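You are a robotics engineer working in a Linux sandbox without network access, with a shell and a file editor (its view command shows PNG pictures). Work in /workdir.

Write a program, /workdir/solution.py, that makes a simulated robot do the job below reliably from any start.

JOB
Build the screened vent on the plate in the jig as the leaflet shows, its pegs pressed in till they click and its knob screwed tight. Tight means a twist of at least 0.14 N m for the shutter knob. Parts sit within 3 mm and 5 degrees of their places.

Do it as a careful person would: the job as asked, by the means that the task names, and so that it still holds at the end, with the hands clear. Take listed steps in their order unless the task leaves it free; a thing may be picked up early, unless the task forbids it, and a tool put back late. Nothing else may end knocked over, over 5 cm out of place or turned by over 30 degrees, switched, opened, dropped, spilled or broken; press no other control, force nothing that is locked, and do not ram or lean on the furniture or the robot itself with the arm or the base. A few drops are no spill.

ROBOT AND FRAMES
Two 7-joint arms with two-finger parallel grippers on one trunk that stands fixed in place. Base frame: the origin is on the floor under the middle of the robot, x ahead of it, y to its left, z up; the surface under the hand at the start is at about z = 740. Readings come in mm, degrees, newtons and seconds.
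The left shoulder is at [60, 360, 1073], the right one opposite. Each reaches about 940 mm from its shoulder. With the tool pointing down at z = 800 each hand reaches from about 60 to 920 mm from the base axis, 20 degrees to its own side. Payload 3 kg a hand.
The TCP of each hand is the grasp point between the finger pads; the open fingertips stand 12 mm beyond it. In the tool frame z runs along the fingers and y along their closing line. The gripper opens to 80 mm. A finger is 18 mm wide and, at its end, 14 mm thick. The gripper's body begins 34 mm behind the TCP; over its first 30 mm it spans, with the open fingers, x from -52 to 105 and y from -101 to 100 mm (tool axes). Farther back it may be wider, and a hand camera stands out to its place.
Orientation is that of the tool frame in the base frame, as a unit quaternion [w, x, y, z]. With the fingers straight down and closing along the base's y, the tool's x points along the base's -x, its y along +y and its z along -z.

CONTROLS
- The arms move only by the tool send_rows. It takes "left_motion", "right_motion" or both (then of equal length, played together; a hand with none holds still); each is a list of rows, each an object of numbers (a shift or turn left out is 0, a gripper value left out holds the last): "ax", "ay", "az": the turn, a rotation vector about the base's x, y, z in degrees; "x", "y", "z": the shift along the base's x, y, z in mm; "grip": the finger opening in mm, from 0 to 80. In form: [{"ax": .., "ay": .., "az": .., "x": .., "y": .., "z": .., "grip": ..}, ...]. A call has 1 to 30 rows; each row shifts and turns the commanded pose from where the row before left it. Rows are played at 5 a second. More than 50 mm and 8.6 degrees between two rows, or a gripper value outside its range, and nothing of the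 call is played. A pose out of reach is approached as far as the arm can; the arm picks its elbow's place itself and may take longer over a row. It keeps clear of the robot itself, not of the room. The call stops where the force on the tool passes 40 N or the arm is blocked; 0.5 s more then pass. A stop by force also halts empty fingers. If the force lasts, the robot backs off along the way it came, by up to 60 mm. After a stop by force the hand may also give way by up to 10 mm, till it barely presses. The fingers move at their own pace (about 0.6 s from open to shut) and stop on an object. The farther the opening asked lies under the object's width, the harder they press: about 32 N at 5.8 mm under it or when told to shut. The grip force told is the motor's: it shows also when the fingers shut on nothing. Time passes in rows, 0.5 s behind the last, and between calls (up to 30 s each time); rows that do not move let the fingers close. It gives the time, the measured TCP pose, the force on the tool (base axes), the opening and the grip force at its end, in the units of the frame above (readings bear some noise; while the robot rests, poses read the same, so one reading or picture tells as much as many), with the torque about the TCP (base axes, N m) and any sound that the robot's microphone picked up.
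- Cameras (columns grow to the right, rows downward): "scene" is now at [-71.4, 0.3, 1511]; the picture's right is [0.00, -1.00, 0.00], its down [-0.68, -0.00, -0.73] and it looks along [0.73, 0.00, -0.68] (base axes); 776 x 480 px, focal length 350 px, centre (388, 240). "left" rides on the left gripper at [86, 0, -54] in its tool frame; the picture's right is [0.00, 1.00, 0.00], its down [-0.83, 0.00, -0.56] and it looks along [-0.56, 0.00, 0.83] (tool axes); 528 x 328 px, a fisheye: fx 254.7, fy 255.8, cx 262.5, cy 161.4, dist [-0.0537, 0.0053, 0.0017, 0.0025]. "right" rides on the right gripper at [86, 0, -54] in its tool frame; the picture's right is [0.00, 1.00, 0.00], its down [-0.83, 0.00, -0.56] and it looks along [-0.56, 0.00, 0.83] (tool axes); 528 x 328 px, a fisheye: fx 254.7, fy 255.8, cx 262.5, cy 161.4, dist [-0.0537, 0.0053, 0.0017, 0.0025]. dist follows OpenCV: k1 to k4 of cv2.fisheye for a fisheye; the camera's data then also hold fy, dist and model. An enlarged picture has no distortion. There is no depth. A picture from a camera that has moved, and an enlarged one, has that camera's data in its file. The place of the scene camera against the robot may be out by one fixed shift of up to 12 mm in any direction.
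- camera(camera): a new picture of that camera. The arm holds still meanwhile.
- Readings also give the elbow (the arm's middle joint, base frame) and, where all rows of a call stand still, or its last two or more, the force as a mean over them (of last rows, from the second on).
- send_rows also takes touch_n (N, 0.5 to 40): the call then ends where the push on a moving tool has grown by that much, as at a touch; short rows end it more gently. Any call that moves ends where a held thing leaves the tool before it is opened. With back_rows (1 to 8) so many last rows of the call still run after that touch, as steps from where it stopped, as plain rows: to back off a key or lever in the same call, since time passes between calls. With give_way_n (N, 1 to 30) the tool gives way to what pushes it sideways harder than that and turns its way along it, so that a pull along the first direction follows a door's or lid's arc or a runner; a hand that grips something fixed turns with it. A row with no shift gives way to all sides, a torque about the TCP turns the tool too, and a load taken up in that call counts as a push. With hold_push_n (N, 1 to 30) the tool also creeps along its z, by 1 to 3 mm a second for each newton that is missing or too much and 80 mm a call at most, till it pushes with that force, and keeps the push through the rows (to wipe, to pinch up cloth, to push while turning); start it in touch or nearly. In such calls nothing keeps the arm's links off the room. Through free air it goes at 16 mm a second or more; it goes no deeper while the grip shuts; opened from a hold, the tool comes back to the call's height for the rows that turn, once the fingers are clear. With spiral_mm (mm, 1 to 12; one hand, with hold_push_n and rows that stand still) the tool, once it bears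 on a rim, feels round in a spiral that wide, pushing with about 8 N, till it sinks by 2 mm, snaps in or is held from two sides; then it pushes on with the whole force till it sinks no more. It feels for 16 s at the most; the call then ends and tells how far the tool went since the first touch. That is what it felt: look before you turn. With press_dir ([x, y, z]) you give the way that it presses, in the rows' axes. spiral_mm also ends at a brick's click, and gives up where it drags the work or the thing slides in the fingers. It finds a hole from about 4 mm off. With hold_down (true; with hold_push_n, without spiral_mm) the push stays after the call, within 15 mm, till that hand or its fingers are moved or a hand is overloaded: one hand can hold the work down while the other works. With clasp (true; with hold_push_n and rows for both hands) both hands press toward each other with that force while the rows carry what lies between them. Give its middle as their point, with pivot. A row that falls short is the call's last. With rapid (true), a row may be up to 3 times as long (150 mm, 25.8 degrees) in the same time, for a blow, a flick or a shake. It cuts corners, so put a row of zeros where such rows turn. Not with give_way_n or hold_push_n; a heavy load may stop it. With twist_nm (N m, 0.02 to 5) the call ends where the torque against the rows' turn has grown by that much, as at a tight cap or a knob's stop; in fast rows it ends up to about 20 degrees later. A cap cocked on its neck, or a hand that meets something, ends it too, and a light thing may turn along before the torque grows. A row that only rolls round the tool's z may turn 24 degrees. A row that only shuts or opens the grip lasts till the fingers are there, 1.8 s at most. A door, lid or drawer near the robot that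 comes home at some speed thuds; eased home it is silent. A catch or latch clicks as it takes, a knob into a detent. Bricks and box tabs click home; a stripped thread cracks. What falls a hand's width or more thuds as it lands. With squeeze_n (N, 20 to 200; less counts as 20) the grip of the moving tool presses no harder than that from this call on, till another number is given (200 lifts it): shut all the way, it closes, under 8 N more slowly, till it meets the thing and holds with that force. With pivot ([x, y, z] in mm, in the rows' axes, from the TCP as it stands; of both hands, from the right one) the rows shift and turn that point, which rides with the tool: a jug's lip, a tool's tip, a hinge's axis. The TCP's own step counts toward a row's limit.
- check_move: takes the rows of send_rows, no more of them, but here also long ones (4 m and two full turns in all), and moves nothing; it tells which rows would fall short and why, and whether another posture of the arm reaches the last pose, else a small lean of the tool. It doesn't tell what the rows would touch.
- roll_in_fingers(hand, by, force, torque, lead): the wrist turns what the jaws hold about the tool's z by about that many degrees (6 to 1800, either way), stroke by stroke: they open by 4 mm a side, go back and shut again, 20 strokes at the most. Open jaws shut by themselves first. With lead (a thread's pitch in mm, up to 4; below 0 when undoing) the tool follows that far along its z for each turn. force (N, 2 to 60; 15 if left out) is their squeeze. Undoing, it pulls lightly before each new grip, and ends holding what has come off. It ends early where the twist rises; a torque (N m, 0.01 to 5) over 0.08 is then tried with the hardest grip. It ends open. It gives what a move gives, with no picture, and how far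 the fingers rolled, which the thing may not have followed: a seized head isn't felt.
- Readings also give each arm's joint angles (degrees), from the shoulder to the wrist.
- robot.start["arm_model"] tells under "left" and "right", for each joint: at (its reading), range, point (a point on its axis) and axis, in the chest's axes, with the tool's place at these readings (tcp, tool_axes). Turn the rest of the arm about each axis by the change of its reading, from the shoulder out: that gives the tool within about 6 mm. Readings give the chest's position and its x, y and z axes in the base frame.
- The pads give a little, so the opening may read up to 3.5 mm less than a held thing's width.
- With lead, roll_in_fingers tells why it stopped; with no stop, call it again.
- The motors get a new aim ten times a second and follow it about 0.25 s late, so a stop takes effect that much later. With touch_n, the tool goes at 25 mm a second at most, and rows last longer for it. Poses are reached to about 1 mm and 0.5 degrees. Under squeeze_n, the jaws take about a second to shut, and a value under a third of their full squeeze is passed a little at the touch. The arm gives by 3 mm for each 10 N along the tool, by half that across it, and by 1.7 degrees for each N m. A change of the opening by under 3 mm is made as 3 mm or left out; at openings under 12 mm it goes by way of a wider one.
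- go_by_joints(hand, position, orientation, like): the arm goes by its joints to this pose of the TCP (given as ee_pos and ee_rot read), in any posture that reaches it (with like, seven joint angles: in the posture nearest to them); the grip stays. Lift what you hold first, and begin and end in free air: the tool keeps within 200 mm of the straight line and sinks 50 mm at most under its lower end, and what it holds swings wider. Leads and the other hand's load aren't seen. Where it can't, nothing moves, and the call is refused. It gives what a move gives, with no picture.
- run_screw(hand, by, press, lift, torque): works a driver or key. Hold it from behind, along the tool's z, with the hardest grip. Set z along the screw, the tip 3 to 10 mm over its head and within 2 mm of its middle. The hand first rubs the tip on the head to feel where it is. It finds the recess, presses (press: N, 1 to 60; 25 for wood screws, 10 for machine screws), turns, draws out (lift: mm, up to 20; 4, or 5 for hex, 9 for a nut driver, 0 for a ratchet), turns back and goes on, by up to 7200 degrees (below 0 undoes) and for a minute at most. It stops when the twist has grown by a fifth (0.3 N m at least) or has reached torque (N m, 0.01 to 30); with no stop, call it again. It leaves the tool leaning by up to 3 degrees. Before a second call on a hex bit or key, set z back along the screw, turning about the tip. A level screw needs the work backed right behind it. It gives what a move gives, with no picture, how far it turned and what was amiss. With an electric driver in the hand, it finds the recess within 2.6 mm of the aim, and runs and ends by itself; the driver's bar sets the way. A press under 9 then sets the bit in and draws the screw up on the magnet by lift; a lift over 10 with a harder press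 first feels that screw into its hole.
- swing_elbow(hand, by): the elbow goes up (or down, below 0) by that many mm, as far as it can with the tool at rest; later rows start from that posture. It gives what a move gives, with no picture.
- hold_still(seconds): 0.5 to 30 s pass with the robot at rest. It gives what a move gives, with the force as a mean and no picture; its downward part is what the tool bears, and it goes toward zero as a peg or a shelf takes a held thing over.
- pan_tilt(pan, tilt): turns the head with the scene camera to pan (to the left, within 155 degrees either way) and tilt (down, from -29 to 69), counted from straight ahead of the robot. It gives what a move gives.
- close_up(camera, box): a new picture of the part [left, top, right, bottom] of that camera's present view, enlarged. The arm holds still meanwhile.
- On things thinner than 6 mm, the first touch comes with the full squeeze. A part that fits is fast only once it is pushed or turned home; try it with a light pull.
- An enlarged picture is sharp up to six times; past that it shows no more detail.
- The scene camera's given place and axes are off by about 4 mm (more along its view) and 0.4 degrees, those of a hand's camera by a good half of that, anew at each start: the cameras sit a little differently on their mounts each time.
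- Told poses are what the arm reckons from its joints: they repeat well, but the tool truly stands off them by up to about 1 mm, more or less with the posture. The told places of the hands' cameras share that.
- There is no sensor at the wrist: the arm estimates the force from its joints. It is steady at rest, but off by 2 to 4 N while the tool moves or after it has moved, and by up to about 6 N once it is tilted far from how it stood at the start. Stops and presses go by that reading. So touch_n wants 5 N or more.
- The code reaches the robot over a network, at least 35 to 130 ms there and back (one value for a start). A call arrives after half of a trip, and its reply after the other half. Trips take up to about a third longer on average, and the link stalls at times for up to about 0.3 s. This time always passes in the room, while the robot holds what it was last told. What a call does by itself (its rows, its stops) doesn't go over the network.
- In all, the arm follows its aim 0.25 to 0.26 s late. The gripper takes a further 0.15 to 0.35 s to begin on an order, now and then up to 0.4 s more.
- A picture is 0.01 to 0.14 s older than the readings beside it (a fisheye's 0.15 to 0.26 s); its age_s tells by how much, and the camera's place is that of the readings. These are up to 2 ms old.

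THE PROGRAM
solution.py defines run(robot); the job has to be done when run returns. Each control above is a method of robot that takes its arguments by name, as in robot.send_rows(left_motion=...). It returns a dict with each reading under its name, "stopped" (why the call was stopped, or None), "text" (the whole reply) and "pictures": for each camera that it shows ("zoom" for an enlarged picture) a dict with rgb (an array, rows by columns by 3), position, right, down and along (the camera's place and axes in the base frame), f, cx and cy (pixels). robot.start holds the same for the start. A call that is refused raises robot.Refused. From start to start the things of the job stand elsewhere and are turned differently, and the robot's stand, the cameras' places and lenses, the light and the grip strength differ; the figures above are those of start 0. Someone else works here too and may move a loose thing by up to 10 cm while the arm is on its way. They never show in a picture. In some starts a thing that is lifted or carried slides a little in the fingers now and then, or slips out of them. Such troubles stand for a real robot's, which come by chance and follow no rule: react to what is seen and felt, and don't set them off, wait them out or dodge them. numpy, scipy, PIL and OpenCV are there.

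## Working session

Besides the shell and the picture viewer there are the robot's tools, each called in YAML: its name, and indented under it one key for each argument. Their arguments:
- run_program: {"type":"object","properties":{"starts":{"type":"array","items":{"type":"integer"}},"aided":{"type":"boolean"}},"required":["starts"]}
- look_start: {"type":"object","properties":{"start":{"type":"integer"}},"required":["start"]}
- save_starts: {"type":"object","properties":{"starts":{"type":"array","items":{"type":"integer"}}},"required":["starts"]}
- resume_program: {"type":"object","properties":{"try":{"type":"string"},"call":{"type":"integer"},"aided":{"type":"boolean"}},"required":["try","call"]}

Start 0 reads:
clock: 0.0
left_ee_pos: [529.6, 213.4, 1056.0]
left_ee_rot: [0.0, 0.001, 1.0, 0.0]
left_contact_force: [0.0, 0.0, 0.0]
left_torque: [0.0, 0.0, 0.0]
left_finger_gap: 80.0
left_finger_force: 0.1
left_joint angles: [10.4, -8.5, 6.8, 130.7, 1.2, 57.8, 16.4]
left_elbow: [92.0, 344.1, 1398.0]
right_ee_pos: [583.7, -289.1, 1005.6]
right_ee_rot: [0.0, 0.0, 1.0, 0.0]
right_contact_force: [0.0, 0.0, 0.0]
right_torque: [0.0, 0.0, 0.0]
right_finger_gap: 80.0
right_finger_force: 0.0
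right_joint angles: [5.3, 1.1, 2.5, 127.4, -0.1, 51.5, 7.8]
right_elbow: [147.9, -348.0, 1387.0]
chest position: [-0.0, 0.0, 1073.1]
chest axes: [[1.0, 0.0, 0.0], [0.0, 1.0, 0.0], [0.0, 0.0, 1.0]]
head pan, tilt: [0.2, 43.0]
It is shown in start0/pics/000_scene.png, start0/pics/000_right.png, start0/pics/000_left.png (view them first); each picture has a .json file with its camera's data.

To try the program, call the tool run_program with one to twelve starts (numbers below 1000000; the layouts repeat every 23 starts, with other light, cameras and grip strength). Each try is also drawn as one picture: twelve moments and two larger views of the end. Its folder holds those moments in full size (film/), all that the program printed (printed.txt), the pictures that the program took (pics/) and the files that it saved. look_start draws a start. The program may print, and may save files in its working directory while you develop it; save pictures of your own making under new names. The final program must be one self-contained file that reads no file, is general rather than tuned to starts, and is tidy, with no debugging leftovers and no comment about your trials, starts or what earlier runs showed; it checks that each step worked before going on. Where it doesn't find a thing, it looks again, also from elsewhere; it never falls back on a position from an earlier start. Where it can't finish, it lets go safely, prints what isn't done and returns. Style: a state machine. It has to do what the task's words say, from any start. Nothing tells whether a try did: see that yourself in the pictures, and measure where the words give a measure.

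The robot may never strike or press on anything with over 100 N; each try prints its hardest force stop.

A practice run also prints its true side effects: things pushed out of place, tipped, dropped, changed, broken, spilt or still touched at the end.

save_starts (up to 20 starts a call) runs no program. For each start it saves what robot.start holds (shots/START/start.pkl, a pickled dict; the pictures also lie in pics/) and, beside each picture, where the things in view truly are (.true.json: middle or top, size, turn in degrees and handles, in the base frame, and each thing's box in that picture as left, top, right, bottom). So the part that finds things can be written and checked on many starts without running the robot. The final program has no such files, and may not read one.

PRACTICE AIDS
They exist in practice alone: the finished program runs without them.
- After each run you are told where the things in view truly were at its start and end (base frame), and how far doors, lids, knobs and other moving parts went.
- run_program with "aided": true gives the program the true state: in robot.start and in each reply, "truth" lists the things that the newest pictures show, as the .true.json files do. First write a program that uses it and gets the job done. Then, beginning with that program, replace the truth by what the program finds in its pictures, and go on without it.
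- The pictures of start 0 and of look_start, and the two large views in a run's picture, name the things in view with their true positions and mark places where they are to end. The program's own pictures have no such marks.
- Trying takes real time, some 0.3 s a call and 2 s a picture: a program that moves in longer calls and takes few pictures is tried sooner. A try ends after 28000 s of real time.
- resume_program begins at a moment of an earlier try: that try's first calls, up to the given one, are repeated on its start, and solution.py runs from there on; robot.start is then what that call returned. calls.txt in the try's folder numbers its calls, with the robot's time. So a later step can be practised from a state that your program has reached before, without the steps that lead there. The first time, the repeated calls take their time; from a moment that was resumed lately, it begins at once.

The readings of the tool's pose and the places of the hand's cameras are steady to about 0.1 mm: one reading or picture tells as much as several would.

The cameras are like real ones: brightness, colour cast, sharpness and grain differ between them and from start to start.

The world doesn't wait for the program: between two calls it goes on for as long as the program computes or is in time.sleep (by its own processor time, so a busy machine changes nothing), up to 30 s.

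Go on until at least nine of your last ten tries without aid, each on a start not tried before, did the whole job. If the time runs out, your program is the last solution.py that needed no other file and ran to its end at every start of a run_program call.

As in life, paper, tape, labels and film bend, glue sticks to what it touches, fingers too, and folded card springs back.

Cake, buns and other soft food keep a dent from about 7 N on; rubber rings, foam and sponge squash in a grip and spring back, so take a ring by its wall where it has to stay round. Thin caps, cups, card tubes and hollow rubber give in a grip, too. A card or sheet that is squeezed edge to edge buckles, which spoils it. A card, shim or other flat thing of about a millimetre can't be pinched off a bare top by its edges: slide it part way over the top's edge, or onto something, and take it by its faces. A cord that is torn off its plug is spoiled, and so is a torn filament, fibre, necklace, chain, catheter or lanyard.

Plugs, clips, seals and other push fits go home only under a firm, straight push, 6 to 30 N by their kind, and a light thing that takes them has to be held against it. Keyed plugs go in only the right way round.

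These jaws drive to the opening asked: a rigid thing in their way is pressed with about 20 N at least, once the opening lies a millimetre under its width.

```bash
cd /workdir; ls -laR . | head -50; cat start0/pics/*.json; nproc; free -g; python3 -c "import cv2, scipy, numpy; print(cv2.__version__, scipy.__version__, numpy.__version__)"
```

```text
.:
total 16
drwxr-xr-x  4 agent agent 4096 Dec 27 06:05 .
drwxr-xr-x 22 root  root  4096 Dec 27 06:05 ..
drwxr-xr-x  2 agent agent 4096 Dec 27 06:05 pics
drwxr-xr-x  3 agent agent 4096 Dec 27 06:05 start0

./pics:
total 8
drwxr-xr-x 2 agent agent 4096 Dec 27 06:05 .
drwxr-xr-x 4 agent agent 4096 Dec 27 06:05 ..

./start0:
total 12
drwxr-xr-x 3 agent agent 4096 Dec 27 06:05 .
drwxr-xr-x 4 agent agent 4096 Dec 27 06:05 ..
drwxr-xr-x 2 agent agent 4096 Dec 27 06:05 pics

./start0/pics:
total 1040
drwxr-xr-x 2 agent agent   4096 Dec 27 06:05 .
drwxr-xr-x 3 agent agent   4096 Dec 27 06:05 ..
-rw-r--r-- 1 agent agent    270 Jan  1  1970 000_left.json
-rw-r--r-- 1 agent agent 272871 Jan  1  1970 000_left.png
-rw-r--r-- 1 agent agent    269 Jan  1  1970 000_right.json
-rw-r--r-- 1 agent agent 237269 Jan  1  1970 000_right.png
-rw-r--r-- 1 agent agent    191 Jan  1  1970 000_scene.json
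-rw-r--r-- 1 agent agent 528940 Jan  1  1970 000_scene.png
{"position": [443.9, 213.8, 1110.8], "right": [0.002, 1.0, -0.0008], "down": [0.8273, -0.0012, 0.5618], "along": [0.5618, -0.0019, -0.8273], "f": 254.7, "cx": 262.5, "cy": 161.4, "fy": 255.8, "dist": [-0.0537, 0.0053, 0.0017, 0.0025], "model": "fisheye", "age_s": 0.191}{"position": [497.7, -288.8, 1060.5], "right": [0.001, 1.0, -0.0012], "down": [0.8271, -0.0001, 0.562], "along": [0.562, -0.0015, -0.8271], "f": 254.7, "cx": 262.5, "cy": 161.4, "fy": 255.8, "dist": [-0.0537, 0.0053, 0.0017, 0.0025], "model": "fisheye", "age_s": 0.248}{"position": [-71.4, 0.3, 1511.0], "right": [0.0038, -1.0, 0.0], "down": [-0.6814, -0.0026, -0.7319], "along": [0.7319, 0.0028, -0.6814], "f": 349.8, "cx": 388.0, "cy": 240.0, "age_s": 0.028}2
               total        used        free      shared  buff/cache   available
Mem:               3           0           3           0           0           3
Swap:              0           0           0
4.12.0 1.16.1 2.3.5
```

View /workdir/start0/pics/000_scene.png

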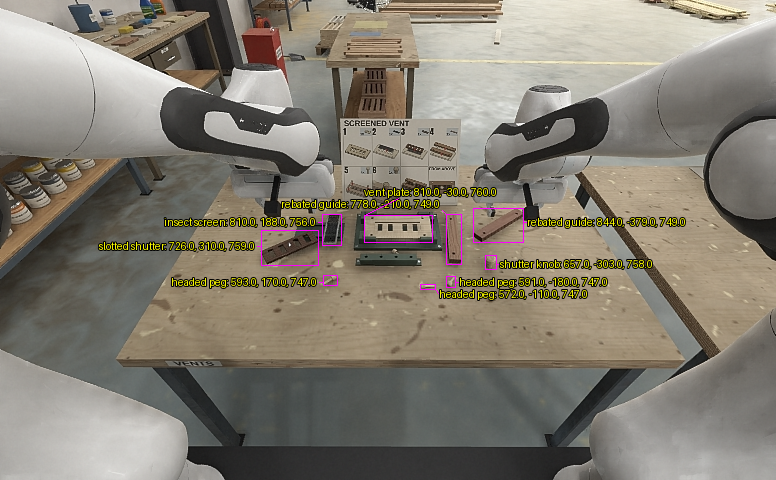

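View /workdir/start0/pics/000_right.png

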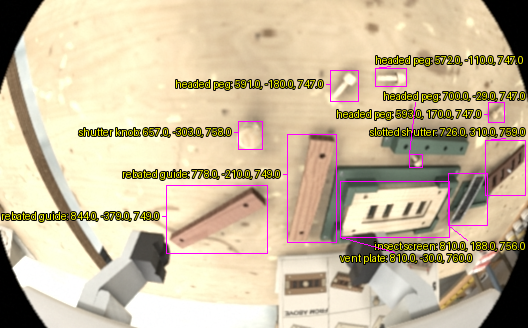

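View /workdir/start0/pics/000_left.png

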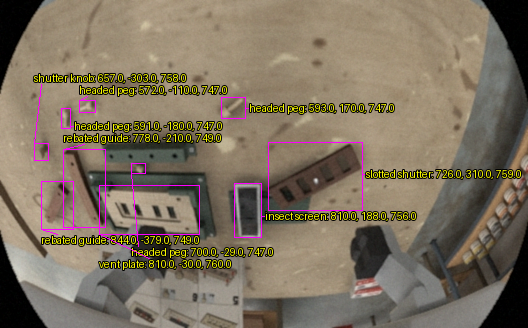

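save_starts:
  starts: [0,1,2,3,4,5,6,7,8,9,10,11,12,13,14,15,16,17,18,19]

```text
shots/0: start.pkl, pics/000_scene.true.json, pics/000_right.true.json, pics/000_left.true.json
shots/1: start.pkl, pics/000_scene.true.json, pics/000_right.true.json, pics/000_left.true.json
shots/2: start.pkl, pics/000_scene.true.json, pics/000_right.true.json, pics/000_left.true.json
shots/3: start.pkl, pics/000_scene.true.json, pics/000_right.true.json, pics/000_left.true.json
shots/4: start.pkl, pics/000_scene.true.json, pics/000_right.true.json, pics/000_left.true.json
shots/5: start.pkl, pics/000_scene.true.json, pics/000_right.true.json, pics/000_left.true.json
shots/6: start.pkl, pics/000_scene.true.json, pics/000_right.true.json, pics/000_left.true.json
shots/7: start.pkl, pics/000_scene.true.json, pics/000_right.true.json, pics/000_left.true.json
shots/8: start.pkl, pics/000_scene.true.json, pics/000_right.true.json, pics/000_left.true.json
shots/9: start.pkl, pics/000_scene.true.json, pics/000_right.true.json, pics/000_left.true.json
shots/10: start.pkl, pics/000_scene.true.json, pics/000_right.true.json, pics/000_left.true.json
shots/11: start.pkl, pics/000_scene.true.json, pics/000_right.true.json, pics/000_left.true.json
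shots/12: start.pkl, pics/000_scene.true.json, pics/000_right.true.json, pics/000_left.true.json
shots/13: start.pkl, pics/000_scene.true.json, pics/000_right.true.json, pics/000_left.true.json
shots/14: start.pkl, pics/000_scene.true.json, pics/000_right.true.json, pics/000_left.true.json
shots/15: start.pkl, pics/000_scene.true.json, pics/000_right.true.json, pics/000_left.true.json
shots/16: start.pkl, pics/000_scene.true.json, pics/000_right.true.json, pics/000_left.true.json
shots/17: start.pkl, pics/000_scene.true.json, pics/000_right.true.json, pics/000_left.true.json
shots/18: start.pkl, pics/000_scene.true.json, pics/000_right.true.json, pics/000_left.true.json
shots/19: start.pkl, pics/000_scene.true.json, pics/000_right.true.json, pics/000_left.true.json
```

```bash
cd /workdir; cat > solution.py <<'EOF'
import numpy as np, pickle
from PIL import Image
def run(robot):
    s = robot.start
    print(s.keys())
    for k,v in s.items():
        if k!='pictures': print(k, v)
    for name,box in [('leaf',[335,112,470,205]),('leafA',[338,115,405,170]),('leafB',[398,115,465,170]),('leafC',[338,160,405,205]),('leafD',[398,160,465,205]),('jig',[345,200,455,275]),('L',[250,200,360,295]),('R',[410,200,540,295])]:
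        r = robot.close_up(camera='scene', box=box)
        p = r['pictures']['zoom']
        print(name, p['rgb'].shape, {k:v for k,v in p.items() if k!='rgb'})
        Image.fromarray(p['rgb']).save(name+'.png')
    print(r['text'])
EOF
```

```text
(no output)
```

run_program:
  starts: [0]
  aided: true

```text
start 0: the program ran to its end; ended at 2 s after 8 calls; force stops 0; side effects: none; picture: runs/002_start0/film.png
truly, at the start (base frame, mm): insect screen middle [810.0, 188.0, 756.0], turned 0.0 degrees; slotted shutter middle [726.0, 310.0, 759.0], turned 122.0 degrees; rebated guide middle [778.0, -210.0, 749.0], turned -4.0 degrees; rebated guide middle [844.0, -379.0, 749.0], turned 128.0 degrees; headed peg middle [572.0, -110.0, 747.0], turned -136.0 degrees; headed peg middle [591.0, -180.0, 747.0], turned -86.0 degrees; headed peg middle [593.0, 170.0, 747.0], turned -179.0 degrees; headed peg middle [700.0, -29.0, 747.0], turned -73.0 degrees; shutter knob middle [657.0, -303.0, 758.0], turned -9.0 degrees; vent plate middle [810.0, -30.0, 760.0], turned -90.0 degrees
truly, at the end (base frame, mm): insect screen middle [810.0, 188.0, 756.0], turned 0.0 degrees; slotted shutter middle [726.0, 310.0, 759.0], turned 122.0 degrees; rebated guide middle [778.0, -210.0, 749.0], turned -4.0 degrees; rebated guide middle [844.0, -379.0, 749.0], turned 128.0 degrees; headed peg middle [572.0, -110.0, 747.0], turned -136.0 degrees; headed peg middle [591.0, -180.0, 747.0], turned -86.0 degrees; headed peg middle [593.0, 170.0, 747.0], turned -179.0 degrees; headed peg middle [700.0, -29.0, 747.0], turned -73.0 degrees; shutter knob middle [657.0, -303.0, 758.0], turned -9.0 degrees; vent plate middle [810.0, -30.0, 760.0],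 turned -90.0 degrees
[-0.0916, 0.9958, 0.0], [0.0197, 0.0018, 0.9998], [-0.1343, 0.9909, 0.0008], [0.775, 0.1056, -0.6231], [-0.135, 0.9908, -0.0001], [0.0, -0.0001, -1.0]], 'slides': [False, False, False, False, False, False, False], 'tcp': [583.7, -289.1, -67.4], 'tool_axes': [[-1.0, -0.0001, 0.0], [-0.0001, 1.0, -0.0001], [0.0, -0.0001, -1.0]]}}
leaf (480, 776, 3) {'position': array([-7.140e+01,  3.000e-01,  1.511e+03]), 'right': array([ 0.0038, -1.    ,  0.    ]), 'down': array([-0.6814, -0.0026, -0.7319]), 'along': array([ 0.7319,  0.0028, -0.6814]), 'f': 1805.2, 'cx': 313.2, 'cy': 660.6, 'age_s': 0.022}
leafA (480, 776, 3) {'position': array([-7.140e+01,  3.000e-01,  1.511e+03]), 'right': array([ 0.0038, -1.    ,  0.    ]), 'down': array([-0.6814, -0.0026, -0.7319]), 'along': array([ 0.7319,  0.0028, -0.6814]), 'f': 3052.5, 'cx': 532.0, 'cy': 1090.9, 'age_s': 0.049}
leafB (480, 776, 3) {'position': array([-7.140e+01,  3.000e-01,  1.511e+03]), 'right': array([ 0.0038, -1.    ,  0.    ]), 'down': array([-0.6814, -0.0026, -0.7319]), 'along': array([ 0.7319,  0.0028, -0.6814]), 'f': 3052.5, 'cx': 8.4, 'cy': 1090.9, 'age_s': 0.02}
leafC (480, 776, 3) {'position': array([-7.140e+01,  3.000e-01,  1.511e+03]), 'right': array([ 0.0038, -1.    ,  0.    ]), 'down': array([-0.6814, -0.0026, -0.7319]), 'along': array([ 0.7319,  0.0028, -0.6814]), 'f': 3730.8, 'cx': 564.0, 'cy': 853.3, 'age_s': 0.025}
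leafD (480, 776, 3) {'position': array([-7.140e+01,  3.000e-01,  1.511e+03]), 'right': array([ 0.0038, -1.    ,  0.    ]), 'down': array([-0.6814, -0.0026, -0.7319]), 'along': array([ 0.7319,  0.0028, -0.6814]), 'f': 3730.8, 'cx': -76.0, 'cy': 853.3, 'age_s': 0.029}
jig (480, 776, 3) {'position': array([-7.140e+01,  3.000e-01,  1.511e+03]), 'right': array([ 0.0038, -1.    ,  0.    ]), 'down': array([-0.6814, -0.0026, -0.7319]), 'along': array([ 0.7319,  0.0028, -0.6814]), 'f': 2238.5, 'cx': 311.2, 'cy': 256.0, 'age_s': 0.043}
L (480, 776, 3) {'position': array([-7.140e+01,  3.000e-01,  1.511e+03]), 'right': array([ 0.0038, -1.    ,  0.    ]), 'down': array([-0.6814, -0.0026, -0.7319]), 'along': array([ 0.7319,  0.0028, -0.6814]), 'f': 1767.2, 'cx': 807.4, 'cy': 202.1, 'age_s': 0.044}
R (480, 776, 3) {'position': array([-7.140e+01,  3.000e-01,  1.511e+03]), 'right': array([ 0.0038, -1.    ,  0.    ]), 'down': array([-0.6814, -0.0026, -0.7319]), 'along': array([ 0.7319,  0.0028, -0.6814]), 'f': 1767.2, 'cx': -51.6, 'cy': 202.1, 'age_s': 0.025}
5.05 times; it has an f, cx and cy of its own
```

```bash
cd /workdir; ls runs/002_start0 runs/002_start0/*/; cat runs/002_start0/printed.txt | cut -c1-6000; cat shots/0/pics/000_scene.true.json
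```

```text
runs/002_start0:
L.png
R.png
calls.txt
film
film.png
jig.png
leaf.png
leafA.png
leafB.png
leafC.png
leafD.png
pics
printed.txt
solution.py

runs/002_start0/film/:
00_0s.png
01_0s.png
02_0s.png
03_0s.png
04_0s.png
05_0s.png
06_2s.png
07_2s.png
08_2s.png
09_2s.png
10_2s.png
11_2s.png

runs/002_start0/pics/:
000_left.json
000_left.png
000_right.json
000_right.png
000_scene.json
000_scene.png
001_zoom.json
001_zoom.png
002_zoom.json
002_zoom.png
003_zoom.json
003_zoom.png
004_zoom.json
004_zoom.png
005_zoom.json
005_zoom.png
006_zoom.json
006_zoom.png
007_zoom.json
007_zoom.png
008_zoom.json
008_zoom.png
dict_keys(['stopped', 'text', 'clock', 'left_ee_pos', 'left_ee_rot', 'left_contact_force', 'left_torque', 'left_finger_gap', 'left_finger_force', 'left_joint angles', 'left_elbow', 'right_ee_pos', 'right_ee_rot', 'right_contact_force', 'right_torque', 'right_finger_gap', 'right_finger_force', 'right_joint angles', 'right_elbow', 'chest position', 'chest axes', 'head pan, tilt', 'truth', 'pictures', 'arm_model'])
stopped None
text clock: 0.0
left_ee_pos: [529.6, 213.4, 1056.0]
left_ee_rot: [0.0, 0.001, 1.0, 0.0]
left_contact_force: [0.0, 0.0, 0.0]
left_torque: [0.0, 0.0, 0.0]
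left_finger_gap: 80.0
left_finger_force: 0.1
left_joint angles: [10.4, -8.5, 6.8, 130.7, 1.2, 57.8, 16.4]
left_elbow: [92.0, 344.1, 1398.0]
right_ee_pos: [583.7, -289.1, 1005.6]
right_ee_rot: [0.0, 0.0, 1.0, 0.0]
right_contact_force: [0.0, 0.0, 0.0]
right_torque: [0.0, 0.0, 0.0]
right_finger_gap: 80.0
right_finger_force: 0.0
right_joint angles: [5.3, 1.1, 2.5, 127.4, -0.1, 51.5, 7.8]
right_elbow: [147.9, -348.0, 1387.0]
chest position: [-0.0, 0.0, 1073.1]
chest axes: [[1.0, 0.0, 0.0], [0.0, 1.0, 0.0], [0.0, 0.0, 1.0]]
head pan, tilt: [0.2, 43.0]
clock 0.0
left_ee_pos [529.6, 213.4, 1056.0]
left_ee_rot [0.0, 0.001, 1.0, 0.0]
left_contact_force [0.0, 0.0, 0.0]
left_torque [0.0, 0.0, 0.0]
left_finger_gap 80.0
left_finger_force 0.1
left_joint angles [10.4, -8.5, 6.8, 130.7, 1.2, 57.8, 16.4]
left_elbow [92.0, 344.1, 1398.0]
right_ee_pos [583.7, -289.1, 1005.6]
right_ee_rot [0.0, 0.0, 1.0, 0.0]
right_contact_force [0.0, 0.0, 0.0]
right_torque [0.0, 0.0, 0.0]
right_finger_gap 80.0
right_finger_force 0.0
right_joint angles [5.3, 1.1, 2.5, 127.4, -0.1, 51.5, 7.8]
right_elbow [147.9, -348.0, 1387.0]
chest position [-0.0, 0.0, 1073.1]
chest axes [[1.0, 0.0, 0.0], [0.0, 1.0, 0.0], [0.0, 0.0, 1.0]]
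head pan, tilt [0.2, 43.0]
truth [{'name': 'insect screen', 'centre': [810.0, 188.0, 756.0], 'size': [150.0, 46.0, 5.0], 'yaw': 0.0, 'tilt': 0, 'foot_top_z': [754.0, 759.0]}, {'name': 'slotted shutter', 'centre': [726.0, 310.0, 759.0], 'size': [170.0, 54.0, 22.0], 'yaw': 122.0, 'tilt': 7, 'foot_top_z': [740.0, 778.0]}, {'name': 'rebated guide', 'centre': [778.0, -210.0, 749.0], 'size': [220.0, 36.0, 18.0], 'yaw': -4.0, 'tilt': 0, 'foot_top_z': [740.0, 758.0]}, {'name': 'rebated guide', 'centre': [844.0, -379.0, 749.0], 'size': [220.0, 36.0, 18.0], 'yaw': 128.0, 'tilt': 0, 'foot_top_z': [740.0, 758.0]}, {'name': 'headed peg', 'centre': [572.0, -110.0, 747.0], 'size': [16.0, 16.0, 42.0], 'yaw': -136.0, 'tilt': 82, 'foot_top_z': [734.0, 759.0]}, {'name': 'headed peg', 'centre': [591.0, -180.0, 747.0], 'size': [16.0, 16.0, 42.0], 'yaw': -86.0, 'tilt': 82, 'foot_top_z': [734.0, 759.0]}, {'name': 'headed peg', 'centre': [593.0, 170.0, 747.0], 'size': [16.0, 16.0, 42.0], 'yaw': -179.0, 'tilt': 82, 'foot_top_z': [734.0, 759.0]}, {'name': 'headed peg', 'centre': [700.0, -29.0, 747.0], 'size': [16.0, 16.0, 42.0], 'yaw': -73.0, 'tilt': 82, 'foot_top_z': [734.0, 759.0]}, {'name': 'shutter knob', 'centre': [657.0, -303.0, 758.0], 'size': [31.0, 31.0, 37.0], 'yaw': -9.0, 'tilt': 0, 'foot_top_z': [740.0, 777.0]}, {'name': 'vent plate', 'centre': [810.0, -30.0, 760.0], 'size': [220.0, 115.0, 16.0], 'yaw': -90.0, 'tilt': 0, 'foot_top_z': [752.0, 768.0]}]
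arm_model {'left': {'at': [10.36, -8.53, 6.76, 130.65, 1.18, 57.83, 16.36], 'range': [[-164.0, 164.0], [-99.0, 99.0], [-164.0, 164.0], [6.0, 174.0], [-164.0, 164.0], [-33.0, 179.0], [-209.0, 119.0]], 'point': [[60.0, 360.0, 0.0], [60.0, 360.0, 0.0], [13.9, 368.4, 312.5], [91.9, 344.3, 324.7], [445.3, 238.4, 190.0], [445.3, 238.4, 190.0], [529.7, 213.5, 83.0]], 'axis': [[0.0, 0.0, -1.0], [0.1798, 0.9837, 0.0], [0.1459, -0.0267, -0.9889], [0.2931, 0.9559, 0.0175], [-0.8119, 0.2392, 0.5325], [0.2827, 0.9592, 0.0001], [0.0001, -0.0001, 1.0]], 'slides': [False, False, False, False, False, False, False], 'tcp': [529.7, 213.5, -17.0], 'tool_axes': [[-1.0, 0.001, 0.0001], [0.001, 1.0, 0.0001], [-0.0001, 0.0001, -1.0]]}, 'right': {'at': [5.26, 1.13, 2.46, 127.41, -0.07, 51.46, 7.75], 'range': [[-164.0, 164.0], [-99.0, 99.0], [-164.0, 164.0], [6.0, 174.0], [-164.0, 164.0], [-33.0, 179.0], [-209.0, 119.0]], 'point': [[60.0, -360.0, 0.0], [60.0, -360.0, 0.0], [66.2, -359.4, 315.9], [147.9, -348.3, 314.3], [496.5, -301.0, 139.6], [496.5, -301.0, 139.6], [583.7, -289.1, 32.6]], 'axis': [[0.0, 0.0, 1.0], [-0.0916, 0.9958, 0.0], [0.0197, 0.0018, 0.9998], [-0.1343, 0.9909, 0.0008], [0.775, 0.1056, -0.6231], [-0.135, 0.9908, -0.0001], [0.0, -0.0001, -1.0]], 'slides': [False, False, False, False, False, False, False], 'tcp': [583.7, -289.1, -67.4], 'tool_axes': [[-1.0, -0.0001, 0.0], [-0.0001, 1.0, -0.0001], [0.0, -0.0001, -1.0]]}}
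leaf (480, 776, 3) {'position': array([-7.140e+01,  3.000e-01,  1.511e+03]), 'right': array([ 0.0038, -1.    ,  0.    ]), 'down': array([-0.6814, -0.0026, -0.7319]), 'along': array([ 0.7319,  0.0028, -0.6814]), 'f': 1805.2, 'cx': 313.2, 'cy': 660.6, 'age_s': 0.022}
leafA (480, 776, 3) {'position': array([-7.140e+01,  3.000e-01,  1.511e+03]), 'right': array([ 0.0038, -1.    ,  0.    ]), 'down': array([-0.6814, -0.0026, -0.7319]), 'along': array([ 0.7319,  0.0028, -0.6814]), 'f': 3052.5, 'cx': 532.0, 'cy': 1090.9, 'age_s': 0.049}
leafB (480, 776, 3) {'position': array([-7.140e+01,  3.000e-01,  1.511e+03]), 'right': array([ 0.0038, -1.    ,  0.    ]), 'down': array([-0.6814, -0.0026, -0.7319]), 'along': array([ 0.7319,  0.0028, -0.6814]), 'f': 3052.5, 'cx': 8.4, 'cy': 1090.9, 'age_s': 0.02}
leafC (480, 776, 3) {'position': array([-7.140e+01,  3.000e-01,  1.511e+03]), 'right': array([ 0.0038, -1.    ,  0.    ]), 'down': array([-0.6814, -0.0026, -0.7319]), 'along': array([ 0.7319,  0.0028, -0.6814]), 'f': 3730.8, 'cx': 564.0, 'cy': 853.3, 'age_s': 0.025}
leafD (480, 776, 3) {'position': array([-7.140e+01,  3.000e-01,  1.511e+03]), 'right': array([ 0.0038, -1.    ,  0.    ]), 'down': array([-0.6814, -0.0026, -0.7319]), 'along': array([ 0.7319,  0.0028, -0.6814]), 'f': 3730.8, 'cx': -76.0, 'cy': 853.3, 'age_s': 0.029}
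jig (480, 776, 3) {'position': array([-7.140e+01,  3.000e-01,  1.511e+03]), 'right': array([ 0.0038, -1.    ,  0.    ]), 'down': array([-0.6814, -0.0026, -0.7319]), 'along': array([ 0.7319,  0.0028, -0.6814]), 'f': 2238.5, 'cx': 311.2, 'cy': 256.0, 'age_s': 0.043}
L (480, 776, 3) {'position': array([-7.140e+01,  3.000e-01,  1.511e+03]), 'right': array([ 0.0038, -1.    ,  0.    ]), 'down': array([-0.6814, -0.0026, -0.7319]), 'along': array([ 0.7319,  0.0028, -0.6814]), 'f': 1767.2, 'cx': 807.4, 'cy': 202.1, 'age_s': 0.044}
R (480, 776, 3) {'position': array([-7.140e+01,  3.000e-01,  1.511e+03]), 'right': array([ 0.0038, -1.    ,  0.    ]), 'down': array([-0.6814, -0.0026, -0.7319]), 'along': array([ 0.7319,  0.0028, -0.6814]), 'f': 1767.2, 'cx': -51.6, 'cy': 202.1, 'age_s': 0.025}
5.05 times; it has an f, cx and cy of its own
{"time_s": 0.0, "things": [{"name": "insect screen", "centre": [810.0, 188.0, 756.0], "size": [150.0, 46.0, 5.0], "yaw": 0.0, "tilt": 0, "foot_top_z": [754.0, 759.0], "box": [322, 214, 341, 245]}, {"name": "slotted shutter", "centre": [726.0, 310.0, 759.0], "size": [170.0, 54.0, 22.0], "yaw": 122.0, "tilt": 7, "foot_top_z": [740.0, 778.0], "box": [261, 230, 318, 265]}, {"name": "rebated guide", "centre": [778.0, -210.0, 749.0], "size": [220.0, 36.0, 18.0], "yaw": -4.0, "tilt": 0, "foot_top_z": [740.0, 758.0], "box": [446, 214, 461, 264]}, {"name": "rebated guide", "centre": [844.0, -379.0, 749.0], "size": [220.0, 36.0, 18.0], "yaw": 128.0, "tilt": 0, "foot_top_z": [740.0, 758.0], "box": [473, 208, 523, 242]}, {"name": "headed peg", "centre": [572.0, -110.0, 747.0], "size": [16.0, 16.0, 42.0], "yaw": -136.0, "tilt": 82, "foot_top_z": [734.0, 759.0], "box": [420, 284, 435, 289]}, {"name": "headed peg", "centre": [591.0, -180.0, 747.0], "size": [16.0, 16.0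, 42.0], "yaw": -86.0, "tilt": 82, "foot_top_z": [734.0, 759.0], "box": [446, 276, 455, 287]}, {"name": "headed peg", "centre": [593.0, 170.0, 747.0], "size": [16.0, 16.0, 42.0], "yaw": -179.0, "tilt": 82, "foot_top_z": [734.0, 759.0], "box": [323, 275, 337, 285]}, {"name": "headed peg", "centre": [700.0, -29.0, 747.0], "size": [16.0, 16.0, 42.0], "yaw": -73.0, "tilt": 82, "foot_top_z": [734.0, 759.0]}, {"name": "shutter knob", "centre": [657.0, -303.0, 758.0], "size": [31.0, 31.0, 37.0], "yaw": -9.0, "tilt": 0, "foot_top_z": [740.0, 777.0], "box": [485, 255, 496, 269]}, {"name": "vent plate", "centre": [810.0, -30.0, 760.0], "size": [220.0, 115.0, 16.0], "yaw": -90.0, "tilt": 0, "foot_top_z": [752.0, 768.0], "box": [364, 215, 432, 242]}]}
```

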